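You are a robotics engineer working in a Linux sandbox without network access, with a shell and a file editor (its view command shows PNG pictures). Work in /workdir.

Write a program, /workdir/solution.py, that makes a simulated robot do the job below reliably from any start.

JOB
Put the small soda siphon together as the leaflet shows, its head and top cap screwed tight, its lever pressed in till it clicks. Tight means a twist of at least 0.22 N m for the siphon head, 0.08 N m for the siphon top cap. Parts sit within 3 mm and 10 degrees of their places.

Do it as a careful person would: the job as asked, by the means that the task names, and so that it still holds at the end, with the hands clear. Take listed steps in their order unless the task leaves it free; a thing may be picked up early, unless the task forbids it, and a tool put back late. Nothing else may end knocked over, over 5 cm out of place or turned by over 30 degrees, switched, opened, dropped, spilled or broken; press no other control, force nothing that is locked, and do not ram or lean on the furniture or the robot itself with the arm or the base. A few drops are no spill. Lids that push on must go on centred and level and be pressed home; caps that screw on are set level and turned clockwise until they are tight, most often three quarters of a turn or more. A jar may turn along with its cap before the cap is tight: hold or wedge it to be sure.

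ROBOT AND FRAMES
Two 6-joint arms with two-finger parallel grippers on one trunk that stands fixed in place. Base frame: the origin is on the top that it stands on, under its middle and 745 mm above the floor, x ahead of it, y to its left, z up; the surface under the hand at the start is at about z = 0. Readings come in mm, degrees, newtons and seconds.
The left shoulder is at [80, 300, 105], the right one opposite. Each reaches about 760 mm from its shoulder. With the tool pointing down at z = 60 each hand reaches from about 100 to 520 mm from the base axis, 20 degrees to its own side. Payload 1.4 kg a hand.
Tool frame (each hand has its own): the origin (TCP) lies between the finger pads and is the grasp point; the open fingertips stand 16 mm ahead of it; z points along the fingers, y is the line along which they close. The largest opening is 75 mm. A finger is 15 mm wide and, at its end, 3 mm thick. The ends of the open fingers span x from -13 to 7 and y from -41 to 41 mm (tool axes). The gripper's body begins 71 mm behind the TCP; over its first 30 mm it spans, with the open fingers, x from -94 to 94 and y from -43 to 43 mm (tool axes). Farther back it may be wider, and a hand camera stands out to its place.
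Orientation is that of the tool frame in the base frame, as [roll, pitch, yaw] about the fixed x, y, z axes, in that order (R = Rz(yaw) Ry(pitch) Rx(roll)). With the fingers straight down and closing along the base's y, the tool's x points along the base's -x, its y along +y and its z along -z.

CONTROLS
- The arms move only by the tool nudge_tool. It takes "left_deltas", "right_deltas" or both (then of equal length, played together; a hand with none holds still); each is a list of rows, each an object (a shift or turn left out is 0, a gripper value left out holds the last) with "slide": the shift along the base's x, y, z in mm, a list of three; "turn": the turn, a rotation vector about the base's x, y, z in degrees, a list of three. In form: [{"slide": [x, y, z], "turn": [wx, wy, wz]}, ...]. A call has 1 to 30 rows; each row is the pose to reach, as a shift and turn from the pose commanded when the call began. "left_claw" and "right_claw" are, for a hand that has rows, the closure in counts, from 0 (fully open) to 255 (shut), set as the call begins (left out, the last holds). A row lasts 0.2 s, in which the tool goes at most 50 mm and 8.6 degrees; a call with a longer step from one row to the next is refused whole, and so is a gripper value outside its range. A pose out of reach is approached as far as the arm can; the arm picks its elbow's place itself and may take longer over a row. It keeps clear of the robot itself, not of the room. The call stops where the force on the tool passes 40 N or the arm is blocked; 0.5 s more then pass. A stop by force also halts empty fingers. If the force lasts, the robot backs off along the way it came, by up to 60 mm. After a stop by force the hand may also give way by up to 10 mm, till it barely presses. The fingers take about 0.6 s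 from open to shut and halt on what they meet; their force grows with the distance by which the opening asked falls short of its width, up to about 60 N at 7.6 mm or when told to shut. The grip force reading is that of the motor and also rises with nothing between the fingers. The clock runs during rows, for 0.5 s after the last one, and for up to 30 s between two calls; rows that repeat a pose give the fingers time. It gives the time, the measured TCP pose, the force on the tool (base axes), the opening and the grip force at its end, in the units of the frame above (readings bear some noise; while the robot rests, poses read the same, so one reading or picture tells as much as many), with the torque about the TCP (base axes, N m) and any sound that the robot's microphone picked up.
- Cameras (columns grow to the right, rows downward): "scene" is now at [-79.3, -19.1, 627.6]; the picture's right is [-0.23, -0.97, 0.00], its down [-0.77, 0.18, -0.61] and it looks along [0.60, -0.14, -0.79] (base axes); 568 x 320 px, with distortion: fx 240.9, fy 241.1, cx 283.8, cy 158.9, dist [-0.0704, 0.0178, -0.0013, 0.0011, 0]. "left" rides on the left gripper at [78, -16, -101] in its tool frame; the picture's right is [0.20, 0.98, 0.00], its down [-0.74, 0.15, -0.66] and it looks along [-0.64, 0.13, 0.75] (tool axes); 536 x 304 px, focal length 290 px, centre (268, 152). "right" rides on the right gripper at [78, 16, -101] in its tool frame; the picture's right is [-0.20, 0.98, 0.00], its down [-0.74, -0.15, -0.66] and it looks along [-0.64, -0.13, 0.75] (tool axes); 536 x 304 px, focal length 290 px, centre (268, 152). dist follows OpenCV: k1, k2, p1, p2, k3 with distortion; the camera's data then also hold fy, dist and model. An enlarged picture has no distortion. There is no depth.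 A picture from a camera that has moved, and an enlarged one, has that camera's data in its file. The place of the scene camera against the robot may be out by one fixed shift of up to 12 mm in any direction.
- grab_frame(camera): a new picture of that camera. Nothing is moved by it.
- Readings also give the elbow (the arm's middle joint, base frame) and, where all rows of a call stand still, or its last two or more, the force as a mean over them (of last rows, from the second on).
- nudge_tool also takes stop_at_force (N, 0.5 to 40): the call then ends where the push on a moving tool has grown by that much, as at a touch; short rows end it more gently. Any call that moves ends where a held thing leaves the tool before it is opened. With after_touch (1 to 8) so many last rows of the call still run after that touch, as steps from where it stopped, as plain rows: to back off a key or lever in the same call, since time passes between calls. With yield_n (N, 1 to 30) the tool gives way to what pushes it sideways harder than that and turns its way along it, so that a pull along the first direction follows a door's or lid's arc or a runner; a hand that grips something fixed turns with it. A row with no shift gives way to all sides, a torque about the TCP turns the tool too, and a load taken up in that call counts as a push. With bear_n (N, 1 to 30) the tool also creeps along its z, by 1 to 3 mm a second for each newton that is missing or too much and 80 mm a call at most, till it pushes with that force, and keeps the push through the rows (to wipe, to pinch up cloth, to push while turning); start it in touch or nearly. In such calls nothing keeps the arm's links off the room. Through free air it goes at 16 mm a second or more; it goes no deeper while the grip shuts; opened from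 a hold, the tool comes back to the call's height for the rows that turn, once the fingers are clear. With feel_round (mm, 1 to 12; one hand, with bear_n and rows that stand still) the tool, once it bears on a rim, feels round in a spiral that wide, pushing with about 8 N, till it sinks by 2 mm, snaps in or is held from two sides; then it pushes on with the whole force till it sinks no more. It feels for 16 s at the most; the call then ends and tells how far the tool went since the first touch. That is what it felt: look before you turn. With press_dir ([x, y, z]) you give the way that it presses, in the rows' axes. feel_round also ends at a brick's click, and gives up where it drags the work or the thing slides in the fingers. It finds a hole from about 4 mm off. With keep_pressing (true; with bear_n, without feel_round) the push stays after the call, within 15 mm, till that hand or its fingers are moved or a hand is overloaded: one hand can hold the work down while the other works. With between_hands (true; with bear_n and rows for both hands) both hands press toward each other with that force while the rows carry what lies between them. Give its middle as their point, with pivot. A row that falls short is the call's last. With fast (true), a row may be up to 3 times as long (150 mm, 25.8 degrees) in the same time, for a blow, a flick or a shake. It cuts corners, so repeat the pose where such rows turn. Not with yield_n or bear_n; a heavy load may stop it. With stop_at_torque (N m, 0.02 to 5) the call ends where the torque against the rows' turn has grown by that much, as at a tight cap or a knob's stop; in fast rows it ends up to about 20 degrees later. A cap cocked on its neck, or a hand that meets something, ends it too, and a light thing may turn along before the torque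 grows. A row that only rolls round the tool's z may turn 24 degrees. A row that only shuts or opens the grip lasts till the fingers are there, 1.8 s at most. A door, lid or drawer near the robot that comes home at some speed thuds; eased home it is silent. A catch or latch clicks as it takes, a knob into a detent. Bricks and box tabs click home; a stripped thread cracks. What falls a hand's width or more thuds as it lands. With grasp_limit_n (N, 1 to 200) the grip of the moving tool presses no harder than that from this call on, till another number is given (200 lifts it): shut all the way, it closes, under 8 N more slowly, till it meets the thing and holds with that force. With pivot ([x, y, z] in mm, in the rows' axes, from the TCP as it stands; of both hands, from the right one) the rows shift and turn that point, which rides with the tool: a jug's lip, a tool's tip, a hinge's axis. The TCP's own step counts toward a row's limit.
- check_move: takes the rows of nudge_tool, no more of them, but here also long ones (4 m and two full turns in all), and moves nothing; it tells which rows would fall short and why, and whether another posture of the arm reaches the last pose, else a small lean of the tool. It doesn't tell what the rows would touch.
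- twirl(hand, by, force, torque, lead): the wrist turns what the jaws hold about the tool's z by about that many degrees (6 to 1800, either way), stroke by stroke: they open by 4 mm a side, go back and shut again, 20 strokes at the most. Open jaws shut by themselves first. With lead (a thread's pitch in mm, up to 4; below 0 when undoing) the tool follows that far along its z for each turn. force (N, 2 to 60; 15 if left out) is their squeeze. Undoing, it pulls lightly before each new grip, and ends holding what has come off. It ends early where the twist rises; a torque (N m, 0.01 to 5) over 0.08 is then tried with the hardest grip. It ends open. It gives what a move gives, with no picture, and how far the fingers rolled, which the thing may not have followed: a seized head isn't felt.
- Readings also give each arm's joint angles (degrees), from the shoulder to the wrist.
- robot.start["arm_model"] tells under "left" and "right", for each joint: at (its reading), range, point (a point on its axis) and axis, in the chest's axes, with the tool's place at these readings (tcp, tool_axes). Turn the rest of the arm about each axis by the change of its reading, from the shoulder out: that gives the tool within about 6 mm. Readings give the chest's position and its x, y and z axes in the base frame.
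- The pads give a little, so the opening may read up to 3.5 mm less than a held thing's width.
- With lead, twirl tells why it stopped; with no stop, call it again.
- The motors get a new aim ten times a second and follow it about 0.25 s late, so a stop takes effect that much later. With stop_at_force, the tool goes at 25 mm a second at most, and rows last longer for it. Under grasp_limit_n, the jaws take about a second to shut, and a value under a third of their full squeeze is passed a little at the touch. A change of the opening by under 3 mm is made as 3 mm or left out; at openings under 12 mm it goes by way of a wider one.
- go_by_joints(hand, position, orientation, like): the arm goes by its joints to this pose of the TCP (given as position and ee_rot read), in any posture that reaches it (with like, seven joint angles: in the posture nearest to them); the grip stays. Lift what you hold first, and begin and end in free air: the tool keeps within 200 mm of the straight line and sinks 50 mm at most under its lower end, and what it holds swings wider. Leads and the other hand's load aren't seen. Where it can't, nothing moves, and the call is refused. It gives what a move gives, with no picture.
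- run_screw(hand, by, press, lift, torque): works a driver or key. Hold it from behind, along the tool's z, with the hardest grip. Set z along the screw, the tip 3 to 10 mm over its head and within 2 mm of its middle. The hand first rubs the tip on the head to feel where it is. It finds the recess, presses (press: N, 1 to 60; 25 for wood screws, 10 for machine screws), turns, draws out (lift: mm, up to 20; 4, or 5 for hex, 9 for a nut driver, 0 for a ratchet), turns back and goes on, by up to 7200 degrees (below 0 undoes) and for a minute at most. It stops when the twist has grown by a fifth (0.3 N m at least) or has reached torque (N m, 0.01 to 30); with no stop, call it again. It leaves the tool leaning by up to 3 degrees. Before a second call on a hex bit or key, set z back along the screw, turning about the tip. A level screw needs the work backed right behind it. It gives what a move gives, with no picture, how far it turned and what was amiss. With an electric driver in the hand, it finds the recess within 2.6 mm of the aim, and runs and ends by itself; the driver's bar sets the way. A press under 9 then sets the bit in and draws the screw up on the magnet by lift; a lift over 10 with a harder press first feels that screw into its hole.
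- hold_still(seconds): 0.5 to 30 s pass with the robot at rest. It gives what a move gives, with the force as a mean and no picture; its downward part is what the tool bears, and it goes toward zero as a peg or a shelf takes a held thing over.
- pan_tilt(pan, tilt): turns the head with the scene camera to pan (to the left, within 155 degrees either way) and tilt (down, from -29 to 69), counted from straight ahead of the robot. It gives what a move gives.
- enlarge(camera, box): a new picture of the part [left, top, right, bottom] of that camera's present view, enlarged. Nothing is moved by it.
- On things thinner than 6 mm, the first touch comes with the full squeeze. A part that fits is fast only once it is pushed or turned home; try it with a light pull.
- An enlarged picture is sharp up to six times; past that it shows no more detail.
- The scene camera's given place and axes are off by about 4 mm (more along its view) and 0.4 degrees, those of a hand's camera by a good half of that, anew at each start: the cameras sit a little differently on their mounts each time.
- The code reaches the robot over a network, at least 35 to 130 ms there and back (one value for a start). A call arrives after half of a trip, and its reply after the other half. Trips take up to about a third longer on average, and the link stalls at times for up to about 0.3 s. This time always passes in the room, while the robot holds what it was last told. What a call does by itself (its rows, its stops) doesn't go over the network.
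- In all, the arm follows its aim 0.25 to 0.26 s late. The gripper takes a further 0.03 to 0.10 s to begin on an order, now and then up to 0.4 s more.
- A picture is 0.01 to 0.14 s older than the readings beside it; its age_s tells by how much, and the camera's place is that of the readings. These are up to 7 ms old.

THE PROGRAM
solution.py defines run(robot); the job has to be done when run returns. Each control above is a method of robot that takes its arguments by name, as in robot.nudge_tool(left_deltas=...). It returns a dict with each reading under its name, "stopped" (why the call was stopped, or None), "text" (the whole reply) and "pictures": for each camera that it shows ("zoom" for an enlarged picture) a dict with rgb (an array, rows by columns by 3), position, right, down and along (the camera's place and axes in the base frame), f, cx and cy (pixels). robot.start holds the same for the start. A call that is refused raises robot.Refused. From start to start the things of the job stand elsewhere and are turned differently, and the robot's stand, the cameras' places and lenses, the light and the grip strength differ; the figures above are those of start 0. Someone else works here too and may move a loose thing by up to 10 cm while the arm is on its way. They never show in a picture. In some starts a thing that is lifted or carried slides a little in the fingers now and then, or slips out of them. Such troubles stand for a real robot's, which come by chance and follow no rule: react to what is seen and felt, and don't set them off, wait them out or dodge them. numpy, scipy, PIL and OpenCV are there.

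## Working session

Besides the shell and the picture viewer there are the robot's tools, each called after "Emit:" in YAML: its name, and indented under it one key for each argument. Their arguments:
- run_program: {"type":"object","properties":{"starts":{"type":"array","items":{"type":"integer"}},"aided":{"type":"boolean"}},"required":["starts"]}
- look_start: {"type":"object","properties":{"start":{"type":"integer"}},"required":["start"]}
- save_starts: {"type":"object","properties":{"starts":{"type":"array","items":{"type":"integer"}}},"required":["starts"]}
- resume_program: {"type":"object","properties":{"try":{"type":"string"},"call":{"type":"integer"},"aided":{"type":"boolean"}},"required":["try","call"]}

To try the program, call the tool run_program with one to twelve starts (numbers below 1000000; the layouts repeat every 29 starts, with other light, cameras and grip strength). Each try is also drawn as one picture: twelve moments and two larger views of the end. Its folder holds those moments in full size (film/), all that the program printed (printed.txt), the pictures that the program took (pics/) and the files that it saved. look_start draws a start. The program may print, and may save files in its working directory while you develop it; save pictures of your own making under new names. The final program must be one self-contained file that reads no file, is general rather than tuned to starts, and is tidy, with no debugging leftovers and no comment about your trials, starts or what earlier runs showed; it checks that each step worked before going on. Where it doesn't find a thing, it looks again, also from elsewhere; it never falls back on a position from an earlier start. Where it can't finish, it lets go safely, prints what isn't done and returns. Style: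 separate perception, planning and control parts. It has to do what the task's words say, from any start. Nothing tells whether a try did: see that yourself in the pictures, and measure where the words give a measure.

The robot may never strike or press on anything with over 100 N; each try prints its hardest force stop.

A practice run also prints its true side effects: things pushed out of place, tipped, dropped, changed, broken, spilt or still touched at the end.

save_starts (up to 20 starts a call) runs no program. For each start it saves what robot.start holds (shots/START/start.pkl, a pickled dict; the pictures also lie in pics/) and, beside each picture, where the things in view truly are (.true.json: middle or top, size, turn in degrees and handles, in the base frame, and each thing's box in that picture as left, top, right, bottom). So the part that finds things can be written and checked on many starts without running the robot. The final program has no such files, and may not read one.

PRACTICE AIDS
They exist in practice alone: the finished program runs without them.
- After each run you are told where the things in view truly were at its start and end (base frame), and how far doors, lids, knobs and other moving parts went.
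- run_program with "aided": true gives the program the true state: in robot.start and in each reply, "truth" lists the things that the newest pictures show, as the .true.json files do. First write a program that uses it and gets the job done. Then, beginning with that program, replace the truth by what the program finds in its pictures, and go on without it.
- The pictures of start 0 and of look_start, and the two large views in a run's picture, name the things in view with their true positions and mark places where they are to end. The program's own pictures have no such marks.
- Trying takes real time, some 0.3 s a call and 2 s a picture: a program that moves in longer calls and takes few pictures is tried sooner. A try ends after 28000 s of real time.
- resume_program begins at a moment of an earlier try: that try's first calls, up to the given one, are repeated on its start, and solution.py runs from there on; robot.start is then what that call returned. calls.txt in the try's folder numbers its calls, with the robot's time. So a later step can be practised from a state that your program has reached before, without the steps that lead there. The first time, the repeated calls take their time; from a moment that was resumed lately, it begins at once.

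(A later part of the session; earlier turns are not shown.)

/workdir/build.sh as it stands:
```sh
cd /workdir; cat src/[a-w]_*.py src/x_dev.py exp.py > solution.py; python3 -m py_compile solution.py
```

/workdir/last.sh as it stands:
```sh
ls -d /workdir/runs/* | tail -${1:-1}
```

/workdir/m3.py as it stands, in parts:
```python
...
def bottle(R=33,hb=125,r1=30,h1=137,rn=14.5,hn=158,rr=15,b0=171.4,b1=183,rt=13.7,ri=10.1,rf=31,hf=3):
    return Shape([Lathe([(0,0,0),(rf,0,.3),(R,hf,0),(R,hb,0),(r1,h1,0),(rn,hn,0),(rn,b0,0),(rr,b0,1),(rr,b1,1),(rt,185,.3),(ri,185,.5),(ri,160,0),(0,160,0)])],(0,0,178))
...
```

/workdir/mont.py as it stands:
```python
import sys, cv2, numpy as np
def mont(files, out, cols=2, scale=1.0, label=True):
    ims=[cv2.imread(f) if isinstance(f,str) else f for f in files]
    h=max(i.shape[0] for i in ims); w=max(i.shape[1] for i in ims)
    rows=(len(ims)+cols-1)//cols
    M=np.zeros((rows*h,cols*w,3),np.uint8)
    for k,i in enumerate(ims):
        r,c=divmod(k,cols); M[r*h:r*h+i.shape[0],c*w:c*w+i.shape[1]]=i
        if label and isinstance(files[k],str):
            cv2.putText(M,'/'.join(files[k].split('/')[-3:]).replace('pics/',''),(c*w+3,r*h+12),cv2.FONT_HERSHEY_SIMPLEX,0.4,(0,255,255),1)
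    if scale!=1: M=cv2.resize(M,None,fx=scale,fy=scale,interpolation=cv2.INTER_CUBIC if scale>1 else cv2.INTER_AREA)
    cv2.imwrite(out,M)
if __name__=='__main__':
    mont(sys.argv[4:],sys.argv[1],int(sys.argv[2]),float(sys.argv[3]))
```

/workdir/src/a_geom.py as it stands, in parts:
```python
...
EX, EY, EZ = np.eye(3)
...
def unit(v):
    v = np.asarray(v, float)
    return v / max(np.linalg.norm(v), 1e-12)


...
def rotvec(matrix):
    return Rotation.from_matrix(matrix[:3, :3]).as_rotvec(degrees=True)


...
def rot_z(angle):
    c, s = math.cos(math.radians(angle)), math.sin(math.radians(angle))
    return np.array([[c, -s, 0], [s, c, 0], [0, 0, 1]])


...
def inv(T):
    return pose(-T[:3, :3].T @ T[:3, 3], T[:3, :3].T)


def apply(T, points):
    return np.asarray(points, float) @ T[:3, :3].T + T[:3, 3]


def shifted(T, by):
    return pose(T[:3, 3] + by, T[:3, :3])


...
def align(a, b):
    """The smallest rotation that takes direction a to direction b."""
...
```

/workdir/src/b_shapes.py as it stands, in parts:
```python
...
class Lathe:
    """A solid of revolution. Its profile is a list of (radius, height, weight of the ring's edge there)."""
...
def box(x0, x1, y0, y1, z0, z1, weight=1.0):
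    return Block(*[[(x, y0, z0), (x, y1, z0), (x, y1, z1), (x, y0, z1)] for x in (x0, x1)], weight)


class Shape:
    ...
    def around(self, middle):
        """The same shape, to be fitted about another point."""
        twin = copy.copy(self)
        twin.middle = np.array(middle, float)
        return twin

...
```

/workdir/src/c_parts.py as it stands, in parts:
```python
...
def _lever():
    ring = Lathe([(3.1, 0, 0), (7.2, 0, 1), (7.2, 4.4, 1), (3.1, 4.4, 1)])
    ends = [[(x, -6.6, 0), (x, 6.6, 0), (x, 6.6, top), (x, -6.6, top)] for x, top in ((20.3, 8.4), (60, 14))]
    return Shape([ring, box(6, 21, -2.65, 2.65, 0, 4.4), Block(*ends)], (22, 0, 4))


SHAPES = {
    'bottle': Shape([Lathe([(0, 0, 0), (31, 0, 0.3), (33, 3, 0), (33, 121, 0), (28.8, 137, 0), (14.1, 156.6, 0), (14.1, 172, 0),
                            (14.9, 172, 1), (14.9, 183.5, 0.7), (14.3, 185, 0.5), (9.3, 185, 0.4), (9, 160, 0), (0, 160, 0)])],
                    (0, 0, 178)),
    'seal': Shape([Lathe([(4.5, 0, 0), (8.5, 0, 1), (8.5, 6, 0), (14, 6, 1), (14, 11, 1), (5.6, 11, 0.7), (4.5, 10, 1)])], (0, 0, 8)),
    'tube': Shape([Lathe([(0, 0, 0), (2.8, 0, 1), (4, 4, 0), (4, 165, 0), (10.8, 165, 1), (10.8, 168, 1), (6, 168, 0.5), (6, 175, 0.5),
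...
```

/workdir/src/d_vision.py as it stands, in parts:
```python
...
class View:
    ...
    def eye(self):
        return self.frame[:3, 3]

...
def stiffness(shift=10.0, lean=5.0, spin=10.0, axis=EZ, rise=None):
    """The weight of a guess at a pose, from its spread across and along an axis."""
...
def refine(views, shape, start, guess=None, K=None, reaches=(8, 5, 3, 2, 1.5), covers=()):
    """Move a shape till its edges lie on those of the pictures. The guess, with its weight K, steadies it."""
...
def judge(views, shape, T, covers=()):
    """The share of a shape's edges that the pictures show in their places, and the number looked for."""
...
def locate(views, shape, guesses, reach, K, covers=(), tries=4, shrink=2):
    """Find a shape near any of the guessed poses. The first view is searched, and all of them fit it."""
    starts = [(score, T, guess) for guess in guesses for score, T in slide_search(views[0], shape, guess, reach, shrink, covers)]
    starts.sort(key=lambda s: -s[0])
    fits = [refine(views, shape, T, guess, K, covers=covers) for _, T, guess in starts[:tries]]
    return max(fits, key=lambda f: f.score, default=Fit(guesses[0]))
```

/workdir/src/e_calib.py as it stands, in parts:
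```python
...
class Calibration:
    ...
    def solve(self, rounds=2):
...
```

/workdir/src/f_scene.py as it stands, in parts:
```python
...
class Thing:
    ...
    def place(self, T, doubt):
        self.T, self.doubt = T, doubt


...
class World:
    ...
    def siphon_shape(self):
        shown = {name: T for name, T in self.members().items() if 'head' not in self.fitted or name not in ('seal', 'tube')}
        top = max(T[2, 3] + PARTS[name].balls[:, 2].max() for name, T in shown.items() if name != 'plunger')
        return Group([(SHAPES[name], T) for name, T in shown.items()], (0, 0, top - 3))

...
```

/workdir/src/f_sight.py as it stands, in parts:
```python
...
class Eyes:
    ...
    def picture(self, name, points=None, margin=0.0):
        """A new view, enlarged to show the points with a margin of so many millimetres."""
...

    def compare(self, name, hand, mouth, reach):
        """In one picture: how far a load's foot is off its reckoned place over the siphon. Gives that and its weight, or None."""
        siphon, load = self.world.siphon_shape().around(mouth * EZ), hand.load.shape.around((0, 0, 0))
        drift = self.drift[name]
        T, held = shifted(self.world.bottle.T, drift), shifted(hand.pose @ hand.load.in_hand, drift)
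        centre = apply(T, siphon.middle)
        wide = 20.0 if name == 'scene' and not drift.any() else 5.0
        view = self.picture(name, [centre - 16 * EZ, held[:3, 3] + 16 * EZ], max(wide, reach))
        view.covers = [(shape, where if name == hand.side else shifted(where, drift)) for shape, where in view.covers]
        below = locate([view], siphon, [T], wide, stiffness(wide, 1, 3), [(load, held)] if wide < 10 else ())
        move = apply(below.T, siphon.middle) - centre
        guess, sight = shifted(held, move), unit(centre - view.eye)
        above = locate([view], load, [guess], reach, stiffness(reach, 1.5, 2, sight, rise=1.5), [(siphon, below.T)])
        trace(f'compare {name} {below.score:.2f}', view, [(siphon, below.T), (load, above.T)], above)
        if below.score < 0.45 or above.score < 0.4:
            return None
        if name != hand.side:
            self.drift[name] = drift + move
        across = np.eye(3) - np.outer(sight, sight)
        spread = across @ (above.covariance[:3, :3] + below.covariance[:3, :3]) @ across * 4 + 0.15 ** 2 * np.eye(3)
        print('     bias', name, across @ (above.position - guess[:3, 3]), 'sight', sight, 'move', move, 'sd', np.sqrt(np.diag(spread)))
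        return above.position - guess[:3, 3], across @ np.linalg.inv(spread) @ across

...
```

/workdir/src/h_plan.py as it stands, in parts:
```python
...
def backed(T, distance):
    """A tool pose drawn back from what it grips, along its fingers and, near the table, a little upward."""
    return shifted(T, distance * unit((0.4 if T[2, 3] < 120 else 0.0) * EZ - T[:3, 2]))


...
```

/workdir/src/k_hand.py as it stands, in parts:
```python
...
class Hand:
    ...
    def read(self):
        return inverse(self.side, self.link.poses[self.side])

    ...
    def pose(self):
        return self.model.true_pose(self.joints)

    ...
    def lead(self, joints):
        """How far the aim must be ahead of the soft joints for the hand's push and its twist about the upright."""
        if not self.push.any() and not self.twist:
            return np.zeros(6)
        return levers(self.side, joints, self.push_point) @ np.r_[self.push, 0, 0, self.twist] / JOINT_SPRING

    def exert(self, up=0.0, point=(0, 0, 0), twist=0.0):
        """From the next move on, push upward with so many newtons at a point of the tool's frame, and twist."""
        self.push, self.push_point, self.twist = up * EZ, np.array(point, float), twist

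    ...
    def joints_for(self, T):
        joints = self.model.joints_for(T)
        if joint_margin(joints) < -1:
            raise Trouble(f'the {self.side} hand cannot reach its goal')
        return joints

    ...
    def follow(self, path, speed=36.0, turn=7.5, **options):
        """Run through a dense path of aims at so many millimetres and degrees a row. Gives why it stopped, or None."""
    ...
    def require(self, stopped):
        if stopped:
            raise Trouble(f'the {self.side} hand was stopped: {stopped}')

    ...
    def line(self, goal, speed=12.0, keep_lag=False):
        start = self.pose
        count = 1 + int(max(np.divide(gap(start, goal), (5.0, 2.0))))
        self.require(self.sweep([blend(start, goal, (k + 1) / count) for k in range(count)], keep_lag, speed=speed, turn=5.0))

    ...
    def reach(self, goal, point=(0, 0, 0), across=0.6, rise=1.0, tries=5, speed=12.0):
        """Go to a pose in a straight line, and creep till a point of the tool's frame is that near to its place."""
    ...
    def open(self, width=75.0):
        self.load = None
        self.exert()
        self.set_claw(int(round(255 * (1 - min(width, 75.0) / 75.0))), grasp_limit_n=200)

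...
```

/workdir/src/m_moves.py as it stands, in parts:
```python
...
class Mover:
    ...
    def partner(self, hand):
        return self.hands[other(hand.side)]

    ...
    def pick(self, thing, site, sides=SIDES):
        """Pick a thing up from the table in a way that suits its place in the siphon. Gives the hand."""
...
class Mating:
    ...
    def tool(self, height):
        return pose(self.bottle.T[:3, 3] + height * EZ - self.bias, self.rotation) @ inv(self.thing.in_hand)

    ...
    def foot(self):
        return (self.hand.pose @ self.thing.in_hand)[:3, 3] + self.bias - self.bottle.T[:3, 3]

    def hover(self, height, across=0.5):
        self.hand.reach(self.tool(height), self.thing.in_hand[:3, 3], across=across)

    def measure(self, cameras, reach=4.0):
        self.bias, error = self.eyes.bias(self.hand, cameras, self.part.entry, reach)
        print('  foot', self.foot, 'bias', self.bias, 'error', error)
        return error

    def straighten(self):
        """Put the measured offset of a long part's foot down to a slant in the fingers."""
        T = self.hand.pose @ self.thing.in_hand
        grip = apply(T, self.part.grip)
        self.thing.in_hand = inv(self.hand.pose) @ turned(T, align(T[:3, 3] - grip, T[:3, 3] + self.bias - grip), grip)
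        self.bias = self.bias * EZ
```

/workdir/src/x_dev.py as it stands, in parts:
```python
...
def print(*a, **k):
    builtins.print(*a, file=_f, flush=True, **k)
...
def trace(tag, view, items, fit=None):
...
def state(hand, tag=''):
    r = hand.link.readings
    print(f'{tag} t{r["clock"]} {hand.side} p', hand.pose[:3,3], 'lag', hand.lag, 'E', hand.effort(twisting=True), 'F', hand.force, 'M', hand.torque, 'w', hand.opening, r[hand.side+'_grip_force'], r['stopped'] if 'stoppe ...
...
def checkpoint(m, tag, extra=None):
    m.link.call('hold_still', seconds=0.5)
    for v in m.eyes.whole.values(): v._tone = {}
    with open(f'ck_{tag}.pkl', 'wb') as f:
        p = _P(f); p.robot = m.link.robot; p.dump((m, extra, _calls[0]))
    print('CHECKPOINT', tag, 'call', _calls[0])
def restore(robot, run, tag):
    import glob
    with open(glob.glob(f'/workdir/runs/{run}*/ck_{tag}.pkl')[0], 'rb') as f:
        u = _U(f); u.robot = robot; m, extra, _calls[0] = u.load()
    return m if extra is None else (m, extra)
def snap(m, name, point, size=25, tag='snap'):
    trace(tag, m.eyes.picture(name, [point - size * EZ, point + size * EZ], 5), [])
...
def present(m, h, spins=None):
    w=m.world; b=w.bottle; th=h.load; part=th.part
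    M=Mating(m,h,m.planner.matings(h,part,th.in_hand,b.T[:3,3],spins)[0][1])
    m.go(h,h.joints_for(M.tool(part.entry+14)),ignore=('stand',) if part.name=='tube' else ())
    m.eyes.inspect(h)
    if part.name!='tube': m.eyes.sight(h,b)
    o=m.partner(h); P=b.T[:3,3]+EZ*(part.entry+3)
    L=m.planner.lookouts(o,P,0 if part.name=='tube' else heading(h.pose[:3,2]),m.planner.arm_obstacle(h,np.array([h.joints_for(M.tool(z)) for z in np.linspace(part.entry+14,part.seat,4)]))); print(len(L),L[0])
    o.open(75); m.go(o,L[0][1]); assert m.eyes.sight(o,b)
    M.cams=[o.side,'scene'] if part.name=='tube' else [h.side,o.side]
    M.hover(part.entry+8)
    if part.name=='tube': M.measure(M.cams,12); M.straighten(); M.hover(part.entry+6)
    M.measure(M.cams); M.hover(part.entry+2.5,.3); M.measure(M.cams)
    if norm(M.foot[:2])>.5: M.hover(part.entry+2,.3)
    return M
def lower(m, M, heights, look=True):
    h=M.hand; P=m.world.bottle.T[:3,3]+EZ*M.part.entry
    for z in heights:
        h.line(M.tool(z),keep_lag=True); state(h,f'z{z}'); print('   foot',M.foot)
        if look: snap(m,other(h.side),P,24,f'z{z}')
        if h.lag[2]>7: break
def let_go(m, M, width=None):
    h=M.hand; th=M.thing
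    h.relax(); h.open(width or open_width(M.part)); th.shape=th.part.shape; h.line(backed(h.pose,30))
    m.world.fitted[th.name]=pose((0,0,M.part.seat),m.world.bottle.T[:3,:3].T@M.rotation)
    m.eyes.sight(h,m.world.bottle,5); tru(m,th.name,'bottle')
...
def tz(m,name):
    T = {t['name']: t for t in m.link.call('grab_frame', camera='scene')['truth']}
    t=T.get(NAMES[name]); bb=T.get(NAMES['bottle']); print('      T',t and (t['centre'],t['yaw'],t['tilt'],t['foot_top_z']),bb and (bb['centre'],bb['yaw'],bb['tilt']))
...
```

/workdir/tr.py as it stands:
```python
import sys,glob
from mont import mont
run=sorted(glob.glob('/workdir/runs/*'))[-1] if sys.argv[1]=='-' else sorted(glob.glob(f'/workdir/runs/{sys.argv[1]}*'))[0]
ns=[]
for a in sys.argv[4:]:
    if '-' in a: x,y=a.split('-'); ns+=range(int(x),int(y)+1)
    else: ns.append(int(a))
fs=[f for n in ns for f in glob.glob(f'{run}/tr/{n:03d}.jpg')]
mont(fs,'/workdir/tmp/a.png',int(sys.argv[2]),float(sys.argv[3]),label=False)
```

View /workdir/tmp/a.png

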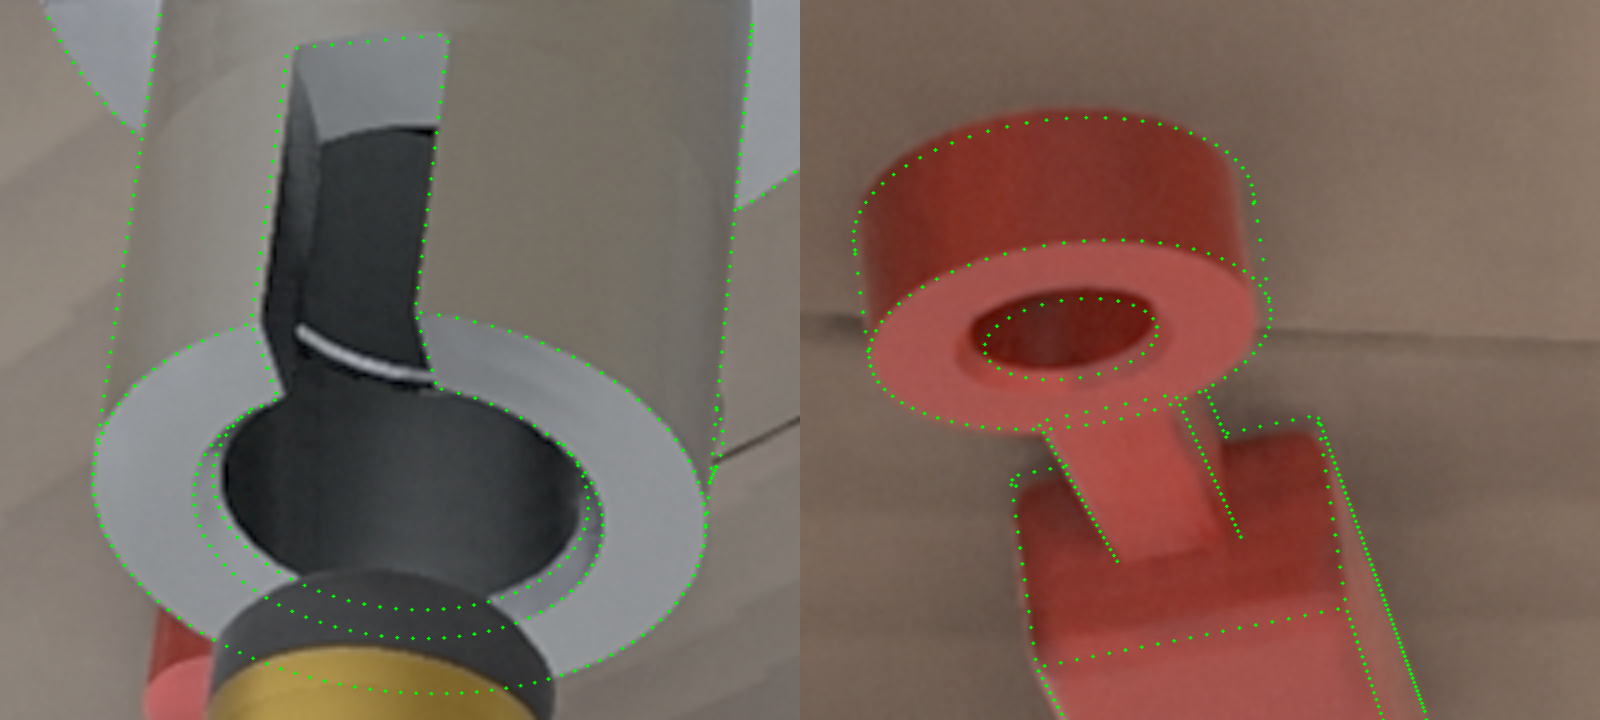

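```bash
cd /workdir && python3 - <<'E'
s=open('src/f_sight.py').read()
i=s.index("    def compare(self")
s=s[:i]+'''    def over_siphon(self, name, hand, mouth, reach):
        """A view of a load over the siphon, its camera shifted so that it shows the siphon where that is reckoned to be; or None."""
        siphon, T = self.world.siphon_shape().around(mouth * EZ), self.world.bottle.T
        drift, held = self.drift[name], hand.pose @ hand.load.in_hand
        wide = 20.0 if name == 'scene' and not drift.any() else 5.0
        view = self.picture(name, np.array([apply(T, (0, 0, mouth - 16)), held[:3, 3] + 16 * EZ]) + drift, max(wide, reach))
        view.frame = shifted(view.frame, -drift)
        fit = locate([view], siphon, [T], wide, stiffness(wide, 1, 3), [(hand.load.shape, held)] if wide < 10 else ())
        trace(f'siphon {name}', view, [(siphon, fit.T)], fit)
        if fit.score < 0.42:
            return None
        move = apply(fit.T, siphon.middle) - apply(T, siphon.middle)
        view.frame = shifted(view.frame, -move)
        view.covers = [(shape, shifted(where, -move) if name == hand.side else where) for shape, where in view.covers] + [(siphon, T)]
        if name != hand.side:
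            self.drift[name] = drift + move
        return view

    def compare(self, hand, cameras, mouth, guess, reach):
        """A load's pose over the siphon, from pictures that show both. None unless all the cameras agree on it."""
        views = [self.over_siphon(name, hand, mouth, reach) for name in cameras]
        if None in views:
            return None
        load, closing = hand.load.shape.around((0, 0, 0)), hand.pose[:3, 1]
        H, g = np.diag([reach ** -2, reach ** -2, 1.5 ** -2]), np.zeros(3)
        for view in views:
            sight = unit(guess[:3, 3] - view.eye)
            fit = locate([view], load, [guess], reach, stiffness(reach, 2, 2, sight, rise=1.5))
            weight = (np.eye(3) - np.outer(sight, sight)) / 0.3 ** 2
            H, g = H + weight, g + weight @ (fit.position - guess[:3, 3])
        start = shifted(guess, np.linalg.solve(H, g))
        K = stiffness(1.5, 1.0, 3.0, closing)
        fit = refine(views, load, start, K=K, reaches=(5, 3, 2, 1.5))
        for view in views:
            trace('compare', view, [(load, fit.T)], fit)
        print('   compare', fit.position - guess[:3, 3], start[:3, 3] - guess[:3, 3], rotvec(fit.T[:3, :3] @ guess[:3, :3].T), [round(judge([view], load, fit.T)[0], 2) for view in views])
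        return fit.T if min(judge([view], load, fit.T)[0] for view in views) > 0.33 else None
'''
open('src/f_sight.py','w').write(s)
s=open('src/m_moves.py').read()
i=s.index("    def measure(self"); j=s.index("    def straighten")
s=s[:i]+'''    def measure(self, cameras, reach=4.0):
        """See how the part truly hangs over the siphon. Tells whether that worked."""
        held = self.hand.pose @ self.thing.in_hand
        T = self.eyes.compare(self.hand, cameras, self.part.entry, shifted(held, self.bias), reach)
        if T is not None:
            held = self.hand.pose @ self.thing.in_hand
            self.bias = T[:3, 3] - held[:3, 3]
            rotation = align(held[:3, 2], T[:3, 2]) @ held[:3, :3] if self.part.round else T[:3, :3]
            self.thing.in_hand = inv(self.hand.pose) @ pose(held[:3, 3], rotation)
            print('  foot', self.foot, 'bias', self.bias)
        return T is not None

    def sink(self, height, speed=6.0):
        """Straight down or up from a hover, with the joints' lag as it was there."""
        hand = self.hand
        heights = np.linspace(self.height, height, 2 + int(abs(height - self.height) / 4))
        path = [hand.joints_for(self.tool(z)) for z in heights]
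        self.height = height
        hand.require(hand.follow([hand.aim] + [q + hand.lead(q) + self.lag for q in path[1:]], speed))

'''+s[j:]
s=s.replace("""        self.hand.reach(self.tool(height), self.thing.in_hand[:3, 3], across=across)
""","""        hand = self.hand
        hand.reach(self.tool(height), self.thing.in_hand[:3, 3], across=across)
        self.height, self.lag = height, hand.aim - hand.joints - hand.lead(hand.joints)
""")
open('src/m_moves.py','w').write(s)
s=open('src/c_parts.py').read()
s=s.replace("ring = Lathe([(3.1, 0, 0), (7.2, 0, 1), (7.2, 4.4, 1), (3.1, 4.4, 1)])","ring = Lathe([(3.1, 0, 0), (7.0, 0, 1), (7.0, 4.4, 1), (3.7, 4.4, 0.5), (3.1, 3.8, 1)])").replace("box(6, 21, -2.65, 2.65, 0, 4.4)","box(6, 21, -2.5, 2.5, 0, 4.4)")
open('src/c_parts.py','w').write(s)
E
cat > exp.py <<'E'
def run(robot):
    m,M=restore(robot,'027','m'); w=m.world; b=w.bottle; h=M.hand; o=m.partner(h); P=b.T[:3,3]+EZ*229
    M.thing.shape=SHAPES['lever']
    M.measure(M.cams); M.hover(246,.3); M.measure(M.cams); M.hover(246,.3); tz(m,'lever'); M.sink(235); print(M.foot); tz(m,'lever')
    n=M.rotation[:,1]; b0=M.bias
    for k in range(3):
        M.measure(M.cams); M.hover(234,.3); M.measure(M.cams); M.hover(234,.3); print('hover',M.foot)
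        for z in (231,228,225):
            M.sink(z); state(h,f'z{z}'); print('   foot',M.foot); snap(m,h.side,P,14,f'z{z}'); snap(m,o.side,P,14,f'z{z}')
        tz(m,'lever')
        if M.foot[2]<229: break
        M.sink(235)
    checkpoint(m,'n',M)
E
sh build.sh
```

```text
(no output)
```

Emit:
resume_program:
  try: "027_start15"
  call: 500
  aided: true

```text
start 15: the program ran to its end; ended at 635 s after 63 calls; force stops 0; side effects: ss lever is still touched; picture: runs/030_start15/film.png
truly, at the start (base frame, mm): small siphon bottle middle [478.0, -17.0, 93.0], turned -20.0 degrees; neck seal middle [219.0, 100.0, 6.0], turned -179.0 degrees; dip tube middle [407.0, 160.0, 100.0], turned -113.0 degrees; valve plunger middle [174.0, -135.0, 19.0], turned 61.0 degrees; siphon head middle [132.0, 83.0, 15.0], turned 166.0 degrees; siphon lever middle [349.0, -91.0, 7.0], turned 28.0 degrees; siphon top cap middle [517.0, -291.0, 14.0], turned -64.0 degrees; tube stand middle [407.0, 160.0, 25.0], turned -113.0 degrees; siphon leaflet middle [599.0, 345.0, 133.0], turned -90.0 degrees; bicarbonate box middle [655.0, -570.0, 85.0], turned -100.0 degrees
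truly, at the end (base frame, mm): small siphon bottle middle [302.0, -20.0, 93.0], turned -116.0 degrees; valve plunger middle [303.0, -20.0, 224.0], turned -19.0 degrees; siphon head middle [289.0, -34.0, 202.0], turned 47.0 degrees; siphon lever middle [320.0, 0.0, 228.0], turned 49.0 degrees; siphon top cap middle [517.0, -291.0, 14.0], turned -64.0 degrees; tube stand middle [407.0, 160.0, 25.0], turned -113.0 degrees
```

```bash
cd /workdir && cat $(sh last.sh)/out.txt | grep -v "# "; python3 tr.py - 4 0.5 7 8 15 16 17-24
```

```text
   compare [ 0.01 -0.37 -0.2 ] [ 0.04 -0.28 -0.26] [-1.22  0.59  0.06] [0.54, 0.36]
  foot [ -0.06  -0.1  246.54] bias [-1.11 -0.95  0.46]
   compare [-0.28 -0.43 -0.39] [-0.33 -0.4  -0.39] [-0.37  0.3  -0.08] [0.54, 0.36]
  foot [  0.07  -0.52 248.09] bias [-1.34 -0.93  0.85]
      T ([320.0, 0.0, 250.0], 49.0, 2, [242.0, 259.0]) ([302.0, -20.0, 93.0], -116.0, 0)
[ -0.11  -0.32 235.75]
      T ([319.0, 0.0, 240.0], 49.0, 2, [232.0, 249.0]) ([302.0, -20.0, 93.0], -116.0, 0)
   compare [-0.13 -0.14 -0.86] [-0.27 -0.12 -0.71] [ 0.32 -0.21  0.14] [0.49, 0.3]
   compare [ 0.63  0.8  -0.79] [ 0.46  0.67 -0.71] [-0.4   0.81 -0.25] [0.52, 0.37]
  foot [  0.73   0.54 234.08] bias [-0.84  0.57  0.31]
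hover [  0.35  -0.1  234.24]
z231 t614.2 right p [317.31  -3.6  247.78] lag [ 0.43  0.47 -0.61] E [-0.1   0.02  0.28 -0.05] F [3.8 1.6 5.3] M [-0.11  0.07  0.02] w 12.9 44.2 None {}
   foot [ -1.01  -0.6  231.84]
z228 t615.3 right p [317.5   -2.94 248.17] lag [1.76 0.14 2.8 ] E [ 0.18  0.31 -0.59 -0.07] F [4.2 5.2 7.1] M [-0.14  0.09  0.01] w 12.9 43.7 None {}
   foot [ -0.69   0.17 231.99]
z225 t616.4 right p [317.32  -3.19 248.07] lag [0.79 0.61 5.71] E [ 0.28  0.52 -1.43 -0.05] F [1.2 1.5 5.2] M [-0.11  0.13  0.03] w 12.9 44.0 None {}
   foot [ -0.74   0.08 231.62]
      T ([318.0, -2.0, 238.0], 49.0, 0, [231.0, 245.0]) ([302.0, -20.0, 93.0], -116.0, 0)
   compare [-0.38 -1.83  0.09] [-0.34 -1.94  0.39] [0.46 0.4  0.09] [0.51, 0.39]
  foot [ -1.9   -2.6  235.46] bias [-1.26 -0.89  0.31]
   compare [-0.4  -0.28 -0.14] [-0.26 -0.41 -0.4 ] [-0.91  0.75 -0.47] [0.51, 0.47]
  foot [ -0.88  -0.21 233.31] bias [-1.31 -0.84  0.55]
hover [  0.35   0.42 234.66]
z231 t631.3 right p [319.5   -1.73 245.18] lag [ 0.75  0.85 -2.02] E [-0.45 -0.52  0.7   0.01] F [2.  1.9 2.5] M [-0.01  0.03 -0.02] w 12.9 43.1 None {}
   foot [  0.84  -0.11 229.34]
z228 t632.4 right p [319.52  -2.16 242.69] lag [ 0.78  0.42 -1.52] E [-0.33 -0.37  0.53  0.03] F [0.9 2.  1.7] M [-0.06  0.03 -0.04] w 12.9 44.3 None {}
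   foot [  0.84  -0.51 226.85]
z225 t633.5 right p [320.5   -2.06 238.81] lag [ 1.21  0.98 -2.42] E [-0.5  -0.57  0.89  0.03] F [2.1 2.4 2.3] M [-0.04  0.02  0.01] w 12.9 43.6 None {}
   foot [  1.76  -0.41 223.  ]
      T ([320.0, 0.0, 228.0], 49.0, 1, [221.0, 236.0]) ([302.0, -20.0, 93.0], -116.0, 0)
CHECKPOINT n call 563
```

View /workdir/tmp/a.png

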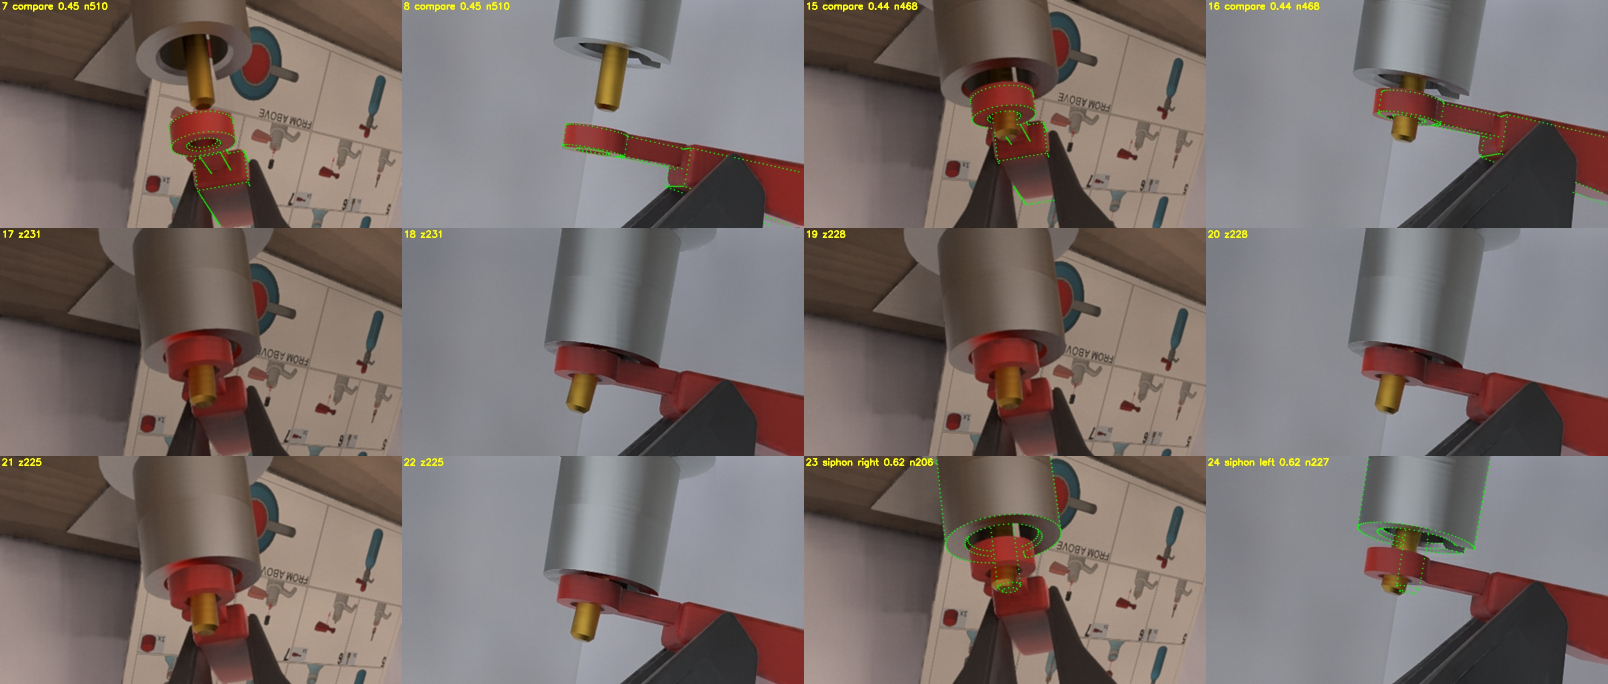

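```bash
cd /workdir && cat > exp.py <<'E'
def run(robot):
    m,M=restore(robot,'030','n'); w=m.world; b=w.bottle; h=M.hand; o=m.partner(h); P=b.T[:3,3]+EZ*225
    for z in (221,218):
        M.sink(z); state(h,f'z{z}'); print('   foot',M.foot); tz(m,'lever')
    snap(m,o.side,P,20)
    for F in (3,6,9,12,15,18,21):
        h.exert(-F,M.part.depth); M.sink(218); state(h,f'push {F}'); print('   foot',M.foot); tz(m,'lever'); snap(m,o.side,P,20,f'F{F}')
    h.exert(); M.sink(218); state(h,'off'); h.open(35); h.line(backed(h.pose,30)); tz(m,'lever'); snap(m,o.side,P,24); snap(m,h.side,P,24)
    checkpoint(m,'o',M)
E
sh build.sh
```

```text
(no output)
```

Emit:
resume_program:
  try: "030_start15"
  call: 563
  aided: true

```text
start 15: the program ran to its end; ended at 657 s after 33 calls; force stops 0; side effects: none; picture: runs/031_start15/film.png
truly, at the start (base frame, mm): small siphon bottle middle [478.0, -17.0, 93.0], turned -20.0 degrees; neck seal middle [219.0, 100.0, 6.0], turned -179.0 degrees; dip tube middle [407.0, 160.0, 100.0], turned -113.0 degrees; valve plunger middle [174.0, -135.0, 19.0], turned 61.0 degrees; siphon head middle [132.0, 83.0, 15.0], turned 166.0 degrees; siphon lever middle [349.0, -91.0, 7.0], turned 28.0 degrees; siphon top cap middle [517.0, -291.0, 14.0], turned -64.0 degrees; tube stand middle [407.0, 160.0, 25.0], turned -113.0 degrees; siphon leaflet middle [599.0, 345.0, 133.0], turned -90.0 degrees; bicarbonate box middle [655.0, -570.0, 85.0], turned -100.0 degrees
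truly, at the end (base frame, mm): small siphon bottle middle [302.0, -20.0, 93.0], turned -116.0 degrees; valve plunger middle [302.0, -20.0, 224.0], turned -19.0 degrees; siphon head middle [289.0, -34.0, 202.0], turned 47.0 degrees; siphon lever middle [320.0, 0.0, 225.0], turned 50.0 degrees; siphon top cap middle [517.0, -291.0, 14.0], turned -64.0 degrees; tube stand middle [407.0, 160.0, 25.0], turned -113.0 degrees
```

```bash
cd /workdir && cat $(sh last.sh)/out.txt | grep -v "# "; python3 tr.py - 5 0.42 1-10
```

```text
z221 t635.8 right p [320.07  -1.81 237.1 ] lag [ 0.65  1.34 -0.12] E [-0.04 -0.26  0.26  0.02] F [0.4 1.2 2.3] M [-0.02 -0.03 -0.06] w 12.9 43.6 None {}
   foot [  1.38  -0.12 221.21]
      T ([320.0, 0.0, 227.0], 49.0, 1, [219.0, 234.0]) ([302.0, -20.0, 93.0], -116.0, 0)
z218 t636.8 right p [319.96  -1.54 237.1 ] lag [0.78 1.4  2.88] E [ 0.26  0.04 -0.55  0.01] F [0.5 2.2 2.4] M [ 0.02  0.05 -0.02] w 12.9 43.9 None {}
   foot [  1.38   0.25 221.01]
      T ([320.0, 0.0, 227.0], 49.0, 1, [220.0, 234.0]) ([302.0, -20.0, 93.0], -116.0, 0)
push 3 t638.5 right p [318.92  -1.8  235.99] lag [-0.13  0.89  1.72] E [ 0.14 -0.28 -3.48 -0.01] F [-0.6 -1.1  1.6] M [0.09 0.03 0.03] w 12.9 43.9 None {}
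   foot [  0.36  -0.03 219.89]
      T ([320.0, 0.0, 226.0], 50.0, 0, [219.0, 234.0]) ([302.0, -20.0, 93.0], -116.0, 0)
push 6 t640.2 right p [318.38  -2.19 235.09] lag [-1.2  0.9  0.8] E [ 0.09 -0.49 -6.39  0.  ] F [-2.8 -3.5  1.7] M [0.04 0.13 0.11] w 12.9 43.7 None {}
   foot [ -0.23  -0.4  219.03]
      T ([320.0, 0.0, 226.0], 49.0, 0, [219.0, 233.0]) ([302.0, -20.0, 93.0], -116.0, 0)
push 9 t642.0 right p [318.45  -2.65 234.3 ] lag [-0.11 -0.24  0.15] E [ 0.04 -0.41 -9.3  -0.02] F [-1.2 -0.1  7.5] M [0.03 0.02 0.01] w 12.9 43.9 None {}
   foot [ -0.2   -0.94 218.36]
      T ([320.0, 0.0, 226.0], 49.0, 0, [219.0, 233.0]) ([302.0, -20.0, 93.0], -116.0, 0)
push 12 t643.6 right p [318.27  -3.55 233.51] lag [-0.83 -0.13 -0.26] E [  0.06  -0.25 -12.28  -0.02] F [ 0.1  0.8 12.7] M [-0.07  0.08  0.  ] w 12.9 43.9 None {}
   foot [ -0.46  -1.94 217.73]
      T ([320.0, 0.0, 226.0], 49.0, 0, [219.0, 233.0]) ([302.0, -20.0, 93.0], -116.0, 0)
  SOUND 581 ['heard: snap']
push 15 t645.4 right p [317.57  -4.17 231.62] lag [-0.75 -0.64 -1.61] E [ -0.12  -0.42 -15.01  -0.03] F [ 0.   0.8 13.5] M [-0.06  0.02 -0.06] w 12.9 43.3 None {'heard': 'snap'}
   foot [ -1.22  -2.65 216.  ]
      T ([320.0, 0.0, 225.0], 49.0, 1, [218.0, 232.0]) ([302.0, -20.0, 93.0], -116.0, 0)
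push 18 t647.1 right p [317.64  -4.24 230.52] lag [-0.86  0.58 -2.03] E [ -0.28  -0.44 -17.78  -0.02] F [-1.9 -2.2 13.1] M [ 0.12 -0.14 -0.02] w 12.9 43.7 None {}
   foot [ -1.19  -2.83 215.07]
      T ([320.0, 0.0, 225.0], 50.0, 1, [217.0, 232.0]) ([302.0, -20.0, 93.0], -116.0, 0)
push 21 t648.6 right p [317.14  -4.49 226.03] lag [ 0.5   0.78 -5.33] E [ -0.95  -1.16 -19.71  -0.05] F [-0.5  0.3 19.4] M [-0.01 -0.01 -0.01] w 12.9 43.8 None {}
   foot [ -1.78  -3.26 210.86]
      T ([320.0, 0.0, 225.0], 50.0, 1, [217.0, 232.0]) ([302.0, -20.0, 93.0], -116.0, 0)
off t653.3 right p [319.48  -0.75 235.58] lag [0.28 2.2  1.38] E [ 0.06 -0.67 -0.13  0.02] F [1.2 1.4 3.1] M [0.04 0.05 0.  ] w 12.9 44.0 None {}
      T ([320.0, 0.0, 225.0], 50.0, 0, [218.0, 232.0]) ([302.0, -20.0, 93.0], -116.0, 0)
CHECKPOINT o call 596
```

View /workdir/tmp/a.png

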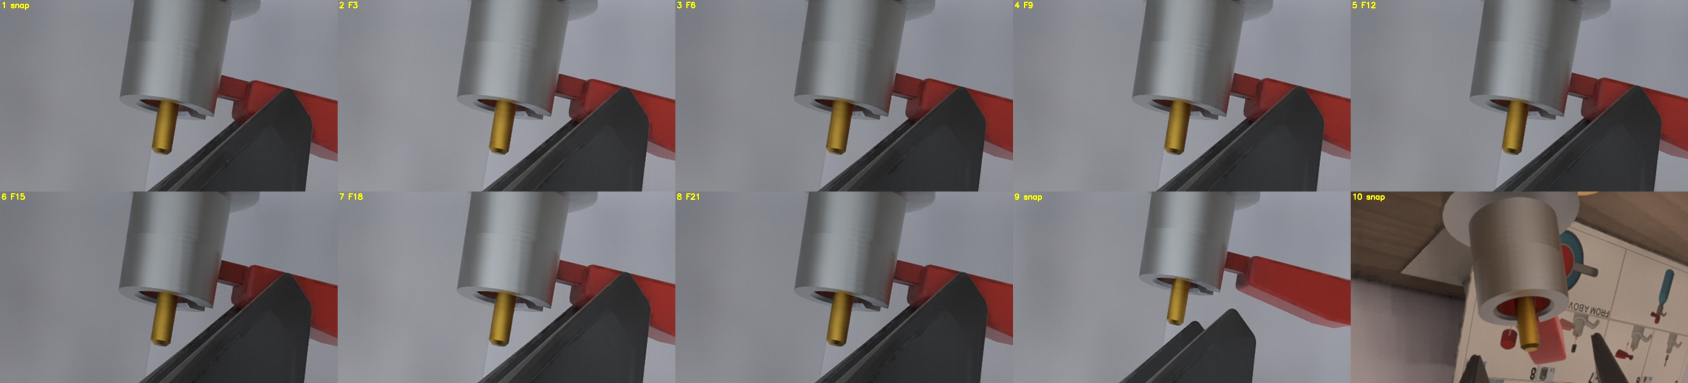

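```bash
cd /workdir && python3 - <<'E'
s=open('src/x_dev.py').read()
i=s.index("    M.hover(part.entry+8)"); j=s.index("def lower")
s=s[:i]+"""    M.hover(part.entry+8); print(M.measure(M.cams)); M.hover(part.entry+3,.3); print(M.measure(M.cams)); M.hover(part.entry+3,.3)
    return M
"""+s[j:]
s=s.replace("h.line(M.tool(z),keep_lag=True); state","M.sink(z); state")
open('src/x_dev.py','w').write(s)
E
cat > exp.py <<'E'
def run(robot):
    m,M=restore(robot,'031','o'); w=m.world; b=w.bottle; h=M.hand; o=m.partner(h); P=b.T[:3,3]+EZ*225
    w.fitted['lever']=w.fitted['head']@pose((0,0,45.5),rot_z(180)); print(m.eyes.sight(h,b,5))
    w.things['spring'].place(pose((324,-139,0)),4)
    h=m.pick(w.things['spring'],b.T[:3,3]); M=present(m,h)
    lower(m,M,[236,231,227]); tz(m,'spring'); let_go(m,M); 
    checkpoint(m,'p')
    h=m.pick(w.things['cap'],b.T[:3,3]); M=present(m,h)
    checkpoint(m,'q',M)
    for z in (240,236,232,229,226,223):
        lower(m,M,[z]); tz(m,'cap')
    checkpoint(m,'r',M)
E
sh build.sh
```

```text
(no output)
```

Emit:
resume_program:
  try: "031_start15"
  call: 596
  aided: true

```text
start 15: the program ran to its end; ended at 760 s after 116 calls; force stops 0; side effects: ss cap is still touched; picture: runs/032_start15/film.png
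truly, at the start (base frame, mm): small siphon bottle middle [478.0, -17.0, 93.0], turned -20.0 degrees; neck seal middle [219.0, 100.0, 6.0], turned -179.0 degrees; dip tube middle [407.0, 160.0, 100.0], turned -113.0 degrees; valve plunger middle [174.0, -135.0, 19.0], turned 61.0 degrees; siphon head middle [132.0, 83.0, 15.0], turned 166.0 degrees; siphon lever middle [349.0, -91.0, 7.0], turned 28.0 degrees; siphon top cap middle [517.0, -291.0, 14.0], turned -64.0 degrees; tube stand middle [407.0, 160.0, 25.0], turned -113.0 degrees; siphon leaflet middle [599.0, 345.0, 133.0], turned -90.0 degrees; bicarbonate box middle [655.0, -570.0, 85.0], turned -100.0 degrees
truly, at the end (base frame, mm): small siphon bottle middle [304.0, -18.0, 93.0], turned -116.0 degrees; valve plunger middle [306.0, -16.0, 225.0], turned -18.0 degrees; valve spring middle [300.0, -21.0, 239.0], turned 103.0 degrees; siphon head middle [292.0, -31.0, 203.0], turned 47.0 degrees; siphon lever middle [323.0, 4.0, 225.0], turned 50.0 degrees; siphon top cap middle [307.0, -14.0, 262.0], turned -12.0 degrees; tube stand middle [407.0, 160.0, 25.0], turned -113.0 degrees
```

```bash
cd /workdir && cat $(sh last.sh)/out.txt | cut -c1-190; python3 tr.py - 6 0.36 1-42
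```

```text
  # 1 sight bottle 0.72 n192 [305.29 -21.36   0.29] axis [-0.58  0.26]
True
pick spring right 38 37.63535808542312 [ 31.37  -8.96 141.96  11.01   0.38   4.39]
  # 2 sight spring 0.59 n135 [ 333.91 -137.21   -7.18] axis [1.46 1.41]
  # 3 sight spring 0.61 n142 [ 335.3  -136.03   -6.19] axis [4.6  2.78]
at grasp t667.1 right p [ 330.56 -139.25   18.12] lag [-0.21  0.02  0.3 ] E [ 0.13  0.16 -0.35 -0.  ] F [-0.1 -0.2  0.5] M [-0.08  0.08  0.03] w 34.7 0.1 None {}
closed t670.4 right p [ 330.17 -138.75   18.11] lag [-0.71  0.72  0.3 ] E [ 0.13 -0.06 -0.3   0.04] F [ 0.3 -0.2  1.4] M [-0.04  0.08  0.  ] w 11.2 19.5 None {}
lifted t671.9 right p [ 328.94 -139.18   39.16] lag [-1.18 -0.61 -3.93] E [-1.01 -0.55  2.62 -0.01] F [-0.1  0.  -1.2] M [ 0.03 -0.02  0.01] w 11.2 20.1 None {}
  # 4 inspect spring 0.54 n103 [ 333.43 -138.64   15.47] axis [5.4  4.11]
  # 5 inspect spring 0.66 n119 [302.8  -21.2  257.02] axis [-4.98 -7.49]
  # 6 sight bottle 0.69 n161 [304.35 -23.09   0.2 ] axis [-0.29  0.72]
6 (np.float64(40.18503012339707), array([-58.71, -27.42, 106.08,  41.26,  -8.28,  -9.93]))
  # 7 sight bottle 0.51 n211 [293.72 -12.04   0.38] axis [ 3.02 -2.14]
  # 8 siphon right 0.60 n383 [302.42 -20.16   0.61] axis [ 0.03 -0.05]
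  # 9 siphon left 0.47 n313 [308.07 -16.92  -0.63] axis [ 0.1  -1.57]
  # 10 compare 0.32 n173 [299.78 -22.04 254.06] axis [0.69 0.28]
  # 11 compare 0.32 n173 [299.78 -22.04 254.06] axis [0.69 0.28]
   compare [-2.64 -3.17  3.19] [-2.59 -3.18  3.51] [-0.12  0.5  -0.01] [0.39, 0.17]
False
  # 12 siphon right 0.62 n383 [302.84 -20.51  -0.25] axis [-0.04  0.03]
  # 13 siphon left 0.42 n328 [302.61 -19.76  -0.22] axis [-0.26  0.37]
False
z236 t699.3 right p [300.01 -21.18 258.83] lag [ 0.66 -0.33 -0.51] E [0.07 0.15 0.23 0.02] F [5.1 5.8 7.8] M [-0.1   0.06  0.03] w 10.9 19.8 None {}
   foot [ -0.44  -0.08 236.55]
  # 14 z236
z231 t700.5 right p [300.49 -20.65 253.34] lag [ 1.11  0.21 -0.99] E [-0.03  0.03  0.47  0.04] F [0.9 2.2 3. ] M [-0.05  0.    0.03] w 10.9 19.3 None {}
   foot [  0.04   0.45 231.07]
  # 15 z231
z227 t701.5 right p [300.01 -21.19 249.26] lag [ 0.86 -0.53 -1.07] E [-0.05  0.03  0.41  0.03] F [2.4 2.1 3.2] M [-0.01  0.04  0.01] w 10.9 20.0 None {}
   foot [ -0.44  -0.09 226.98]
  # 16 z227
      T ([295.0, -26.0, 239.0], 103.0, 3, [231.0, 247.0]) ([302.0, -20.0, 93.0], -116.0, 0)
  # 17 sight bottle 0.70 n281 [302.8  -20.64   0.2 ] axis [0.04 0.07]
TRUTH {'name': 'valve spring', 'centre': [295.0, -27.0, 239.0], 'size': [13.0, 13.0, 15.0], 'yaw': 103.0, 'tilt': 0, 'foot_top_z': [231.0, 246.0]}
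TRUTH {'name': 'small siphon bottle', 'centre': [302.0, -20.0, 93.0], 'size': [66.0, 66.0, 185.0], 'yaw': -116.0, 'tilt': 0, 'foot_top_z': [0.0, 185.0]}
CHECKPOINT p call 650
pick cap right 33 37.071637679305965 [  1.43  21.39 109.38  11.44   0.95   4.19]
  # 18 sight cap 0.72 n185 [ 517.55 -293.14    0.93] axis [-0.77  0.32]
  # 19 sight cap 0.58 n222 [ 517.31 -293.51    0.37] axis [-0.43  0.23]
at grasp t718.9 right p [ 511.43 -293.29   20.09] lag [ 0.01 -1.7  -0.49] E [-0.07  0.13  0.21 -0.02] F [3.7 0.2 0.1] M [0.   0.07 0.03] w 56.0 0.0 None {}
closed t721.4 right p [ 510.35 -293.38   18.99] lag [-1.09 -1.8  -1.59] E [ 0.01  0.17  0.38 -0.03] F [ 0.  -1.1  0.1] M [-0.04  0.03 -0.01] w 33.0 26.4 None {}
lifted t723.0 right p [ 509.16 -293.72   39.71] lag [-1.23 -0.15 -4.27] E [-1.05 -0.02  1.62 -0.02] F [ 0.4  0.3 -2.2] M [-0.02 -0.01  0.07] w 33.0 26.2 None {}
  # 20 inspect cap 0.68 n182 [ 515.66 -293.62   22.2 ] axis [0.16 0.53]
  # 21 inspect cap 0.67 n184 [302.98 -19.91 256.7 ] axis [-0.26 -0.1 ]
  # 22 sight bottle 0.68 n157 [304.68 -21.2   -0.13] axis [-0.32  0.37]
9 (np.float64(32.043679557371014), array([-29.79, -19.7 ,  99.85,  48.04,  41.3 ,  23.72]))
  # 23 sight bottle 0.54 n223 [306.15 -14.36  -1.71] axis [-0.57 -1.72]
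  # 24 siphon right 0.51 n335 [302.99 -20.09   0.27] axis [-0.   -0.12]
  # 25 siphon left 0.44 n362 [301.1  -11.17   0.16] axis [-0.71 -1.57]
  # 26 compare 0.64 n225 [303.68 -20.1  250.64] axis [ 0.19 -0.12]
  # 27 compare 0.64 n225 [303.68 -20.1  250.64] axis [ 0.19 -0.12]
   compare [ 0.32 -0.02 -0.67] [ 0.15 -0.22 -0.59] [ 0.23  0.17 -0.  ] [0.65, 0.63]
  foot [  0.46  -0.26 250.64] bias [ 0.35  0.65 -0.15]
True
  # 28 siphon right 0.58 n252 [302.53 -20.6    0.23] axis [ 0.05 -0.01]
  # 29 siphon left 0.42 n367 [306.29 -13.33   0.03] axis [-0.72 -1.55]
  # 30 compare 0.68 n249 [302.87 -20.53 245.62] axis [0.27 0.43]
  # 31 compare 0.68 n249 [302.87 -20.53 245.62] axis [0.27 0.43]
   compare [ 0.12 -0.55 -0.5 ] [-0.07 -0.75 -0.47] [-0.2   0.16 -0.  ] [0.69, 0.67]
  foot [ -0.35  -0.69 245.62] bias [ 0.55  0.67 -0.11]
True
CHECKPOINT q call 693
z240 t753.1 right p [300.19 -23.66 263.74] lag [1.   1.12 8.7 ] E [ 0.42  0.86 -2.47 -0.02] F [2.1 1.7 6.5] M [-0.08  0.04  0.06] w 33.0 26.7 None {}
   foot [  1.5    1.3  246.59]
  # 32 z240
      T ([303.0, -19.0, 260.0], -12.0, 0, [246.0, 274.0]) ([302.0, -20.0, 93.0], -116.0, 0)
z236 t754.2 right p [300.04 -23.44 263.54] lag [ 1.65  0.69 12.49] E [ 0.63  1.16 -3.64 -0.04] F [-0.5  1.2  6.9] M [-0.09  0.12 -0.06] w 33.0 26.3 None {}
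   foot [  1.51   1.74 246.49]
  # 33 z236
      T ([303.0, -19.0, 260.0], -12.0, 1, [246.0, 274.0]) ([302.0, -20.0, 93.0], -116.0, 0)
z232 t755.3 right p [300.53 -23.21 263.35] lag [ 1.69  1.36 16.27] E [ 0.88  1.5  -4.68 -0.03] F [0.8 0.1 6.9] M [-0.1   0.06 -0.01] w 33.0 26.4 None {}
   foot [  2.18   2.13 246.38]
  # 34 z232
      T ([303.0, -19.0, 260.0], -12.0, 2, [246.0, 275.0]) ([302.0, -20.0, 93.0], -116.0, 0)
z229 t756.5 right p [301.48 -21.82 263.94] lag [ 2.83  2.64 19.87] E [ 0.97  1.6  -5.47 -0.04] F [ 2.6  3.3 11.5] M [-0.19  0.11  0.03] w 33.0 26.3 None {}
   foot [  3.29   3.74 247.08]
  # 35 z229
      T ([305.0, -17.0, 261.0], -12.0, 3, [246.0, 276.0]) ([303.0, -19.0, 93.0], -116.0, 0)
z226 t757.6 right p [302.43 -21.1  264.24] lag [ 3.76  3.42 23.16] E [ 1.14  1.85 -6.21 -0.02] F [-1.  -0.7  7.2] M [-0.1   0.07 -0.01] w 33.0 26.2 None {}
   foot [  4.39   4.59 247.47]
  # 36 z226
      T ([305.0, -17.0, 261.0], -12.0, 3, [246.0, 276.0]) ([303.0, -19.0, 93.0], -116.0, 1)
z223 t758.7 right p [304.33 -19.06 264.44] lag [ 5.9   5.29 26.35] E [ 1.07  1.87 -6.64 -0.04] F [-0.3 -0.5  8.5] M [-0.09  0.1  -0.04] w 33.0 26.1 None {}
   foot [  6.45   6.8  247.76]
  # 37 z223
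      T ([307.0, -14.0, 262.0], -12.0, 4, [246.0, 277.0]) ([304.0, -18.0, 93.0], -116.0, 1)
CHECKPOINT r call 712
```

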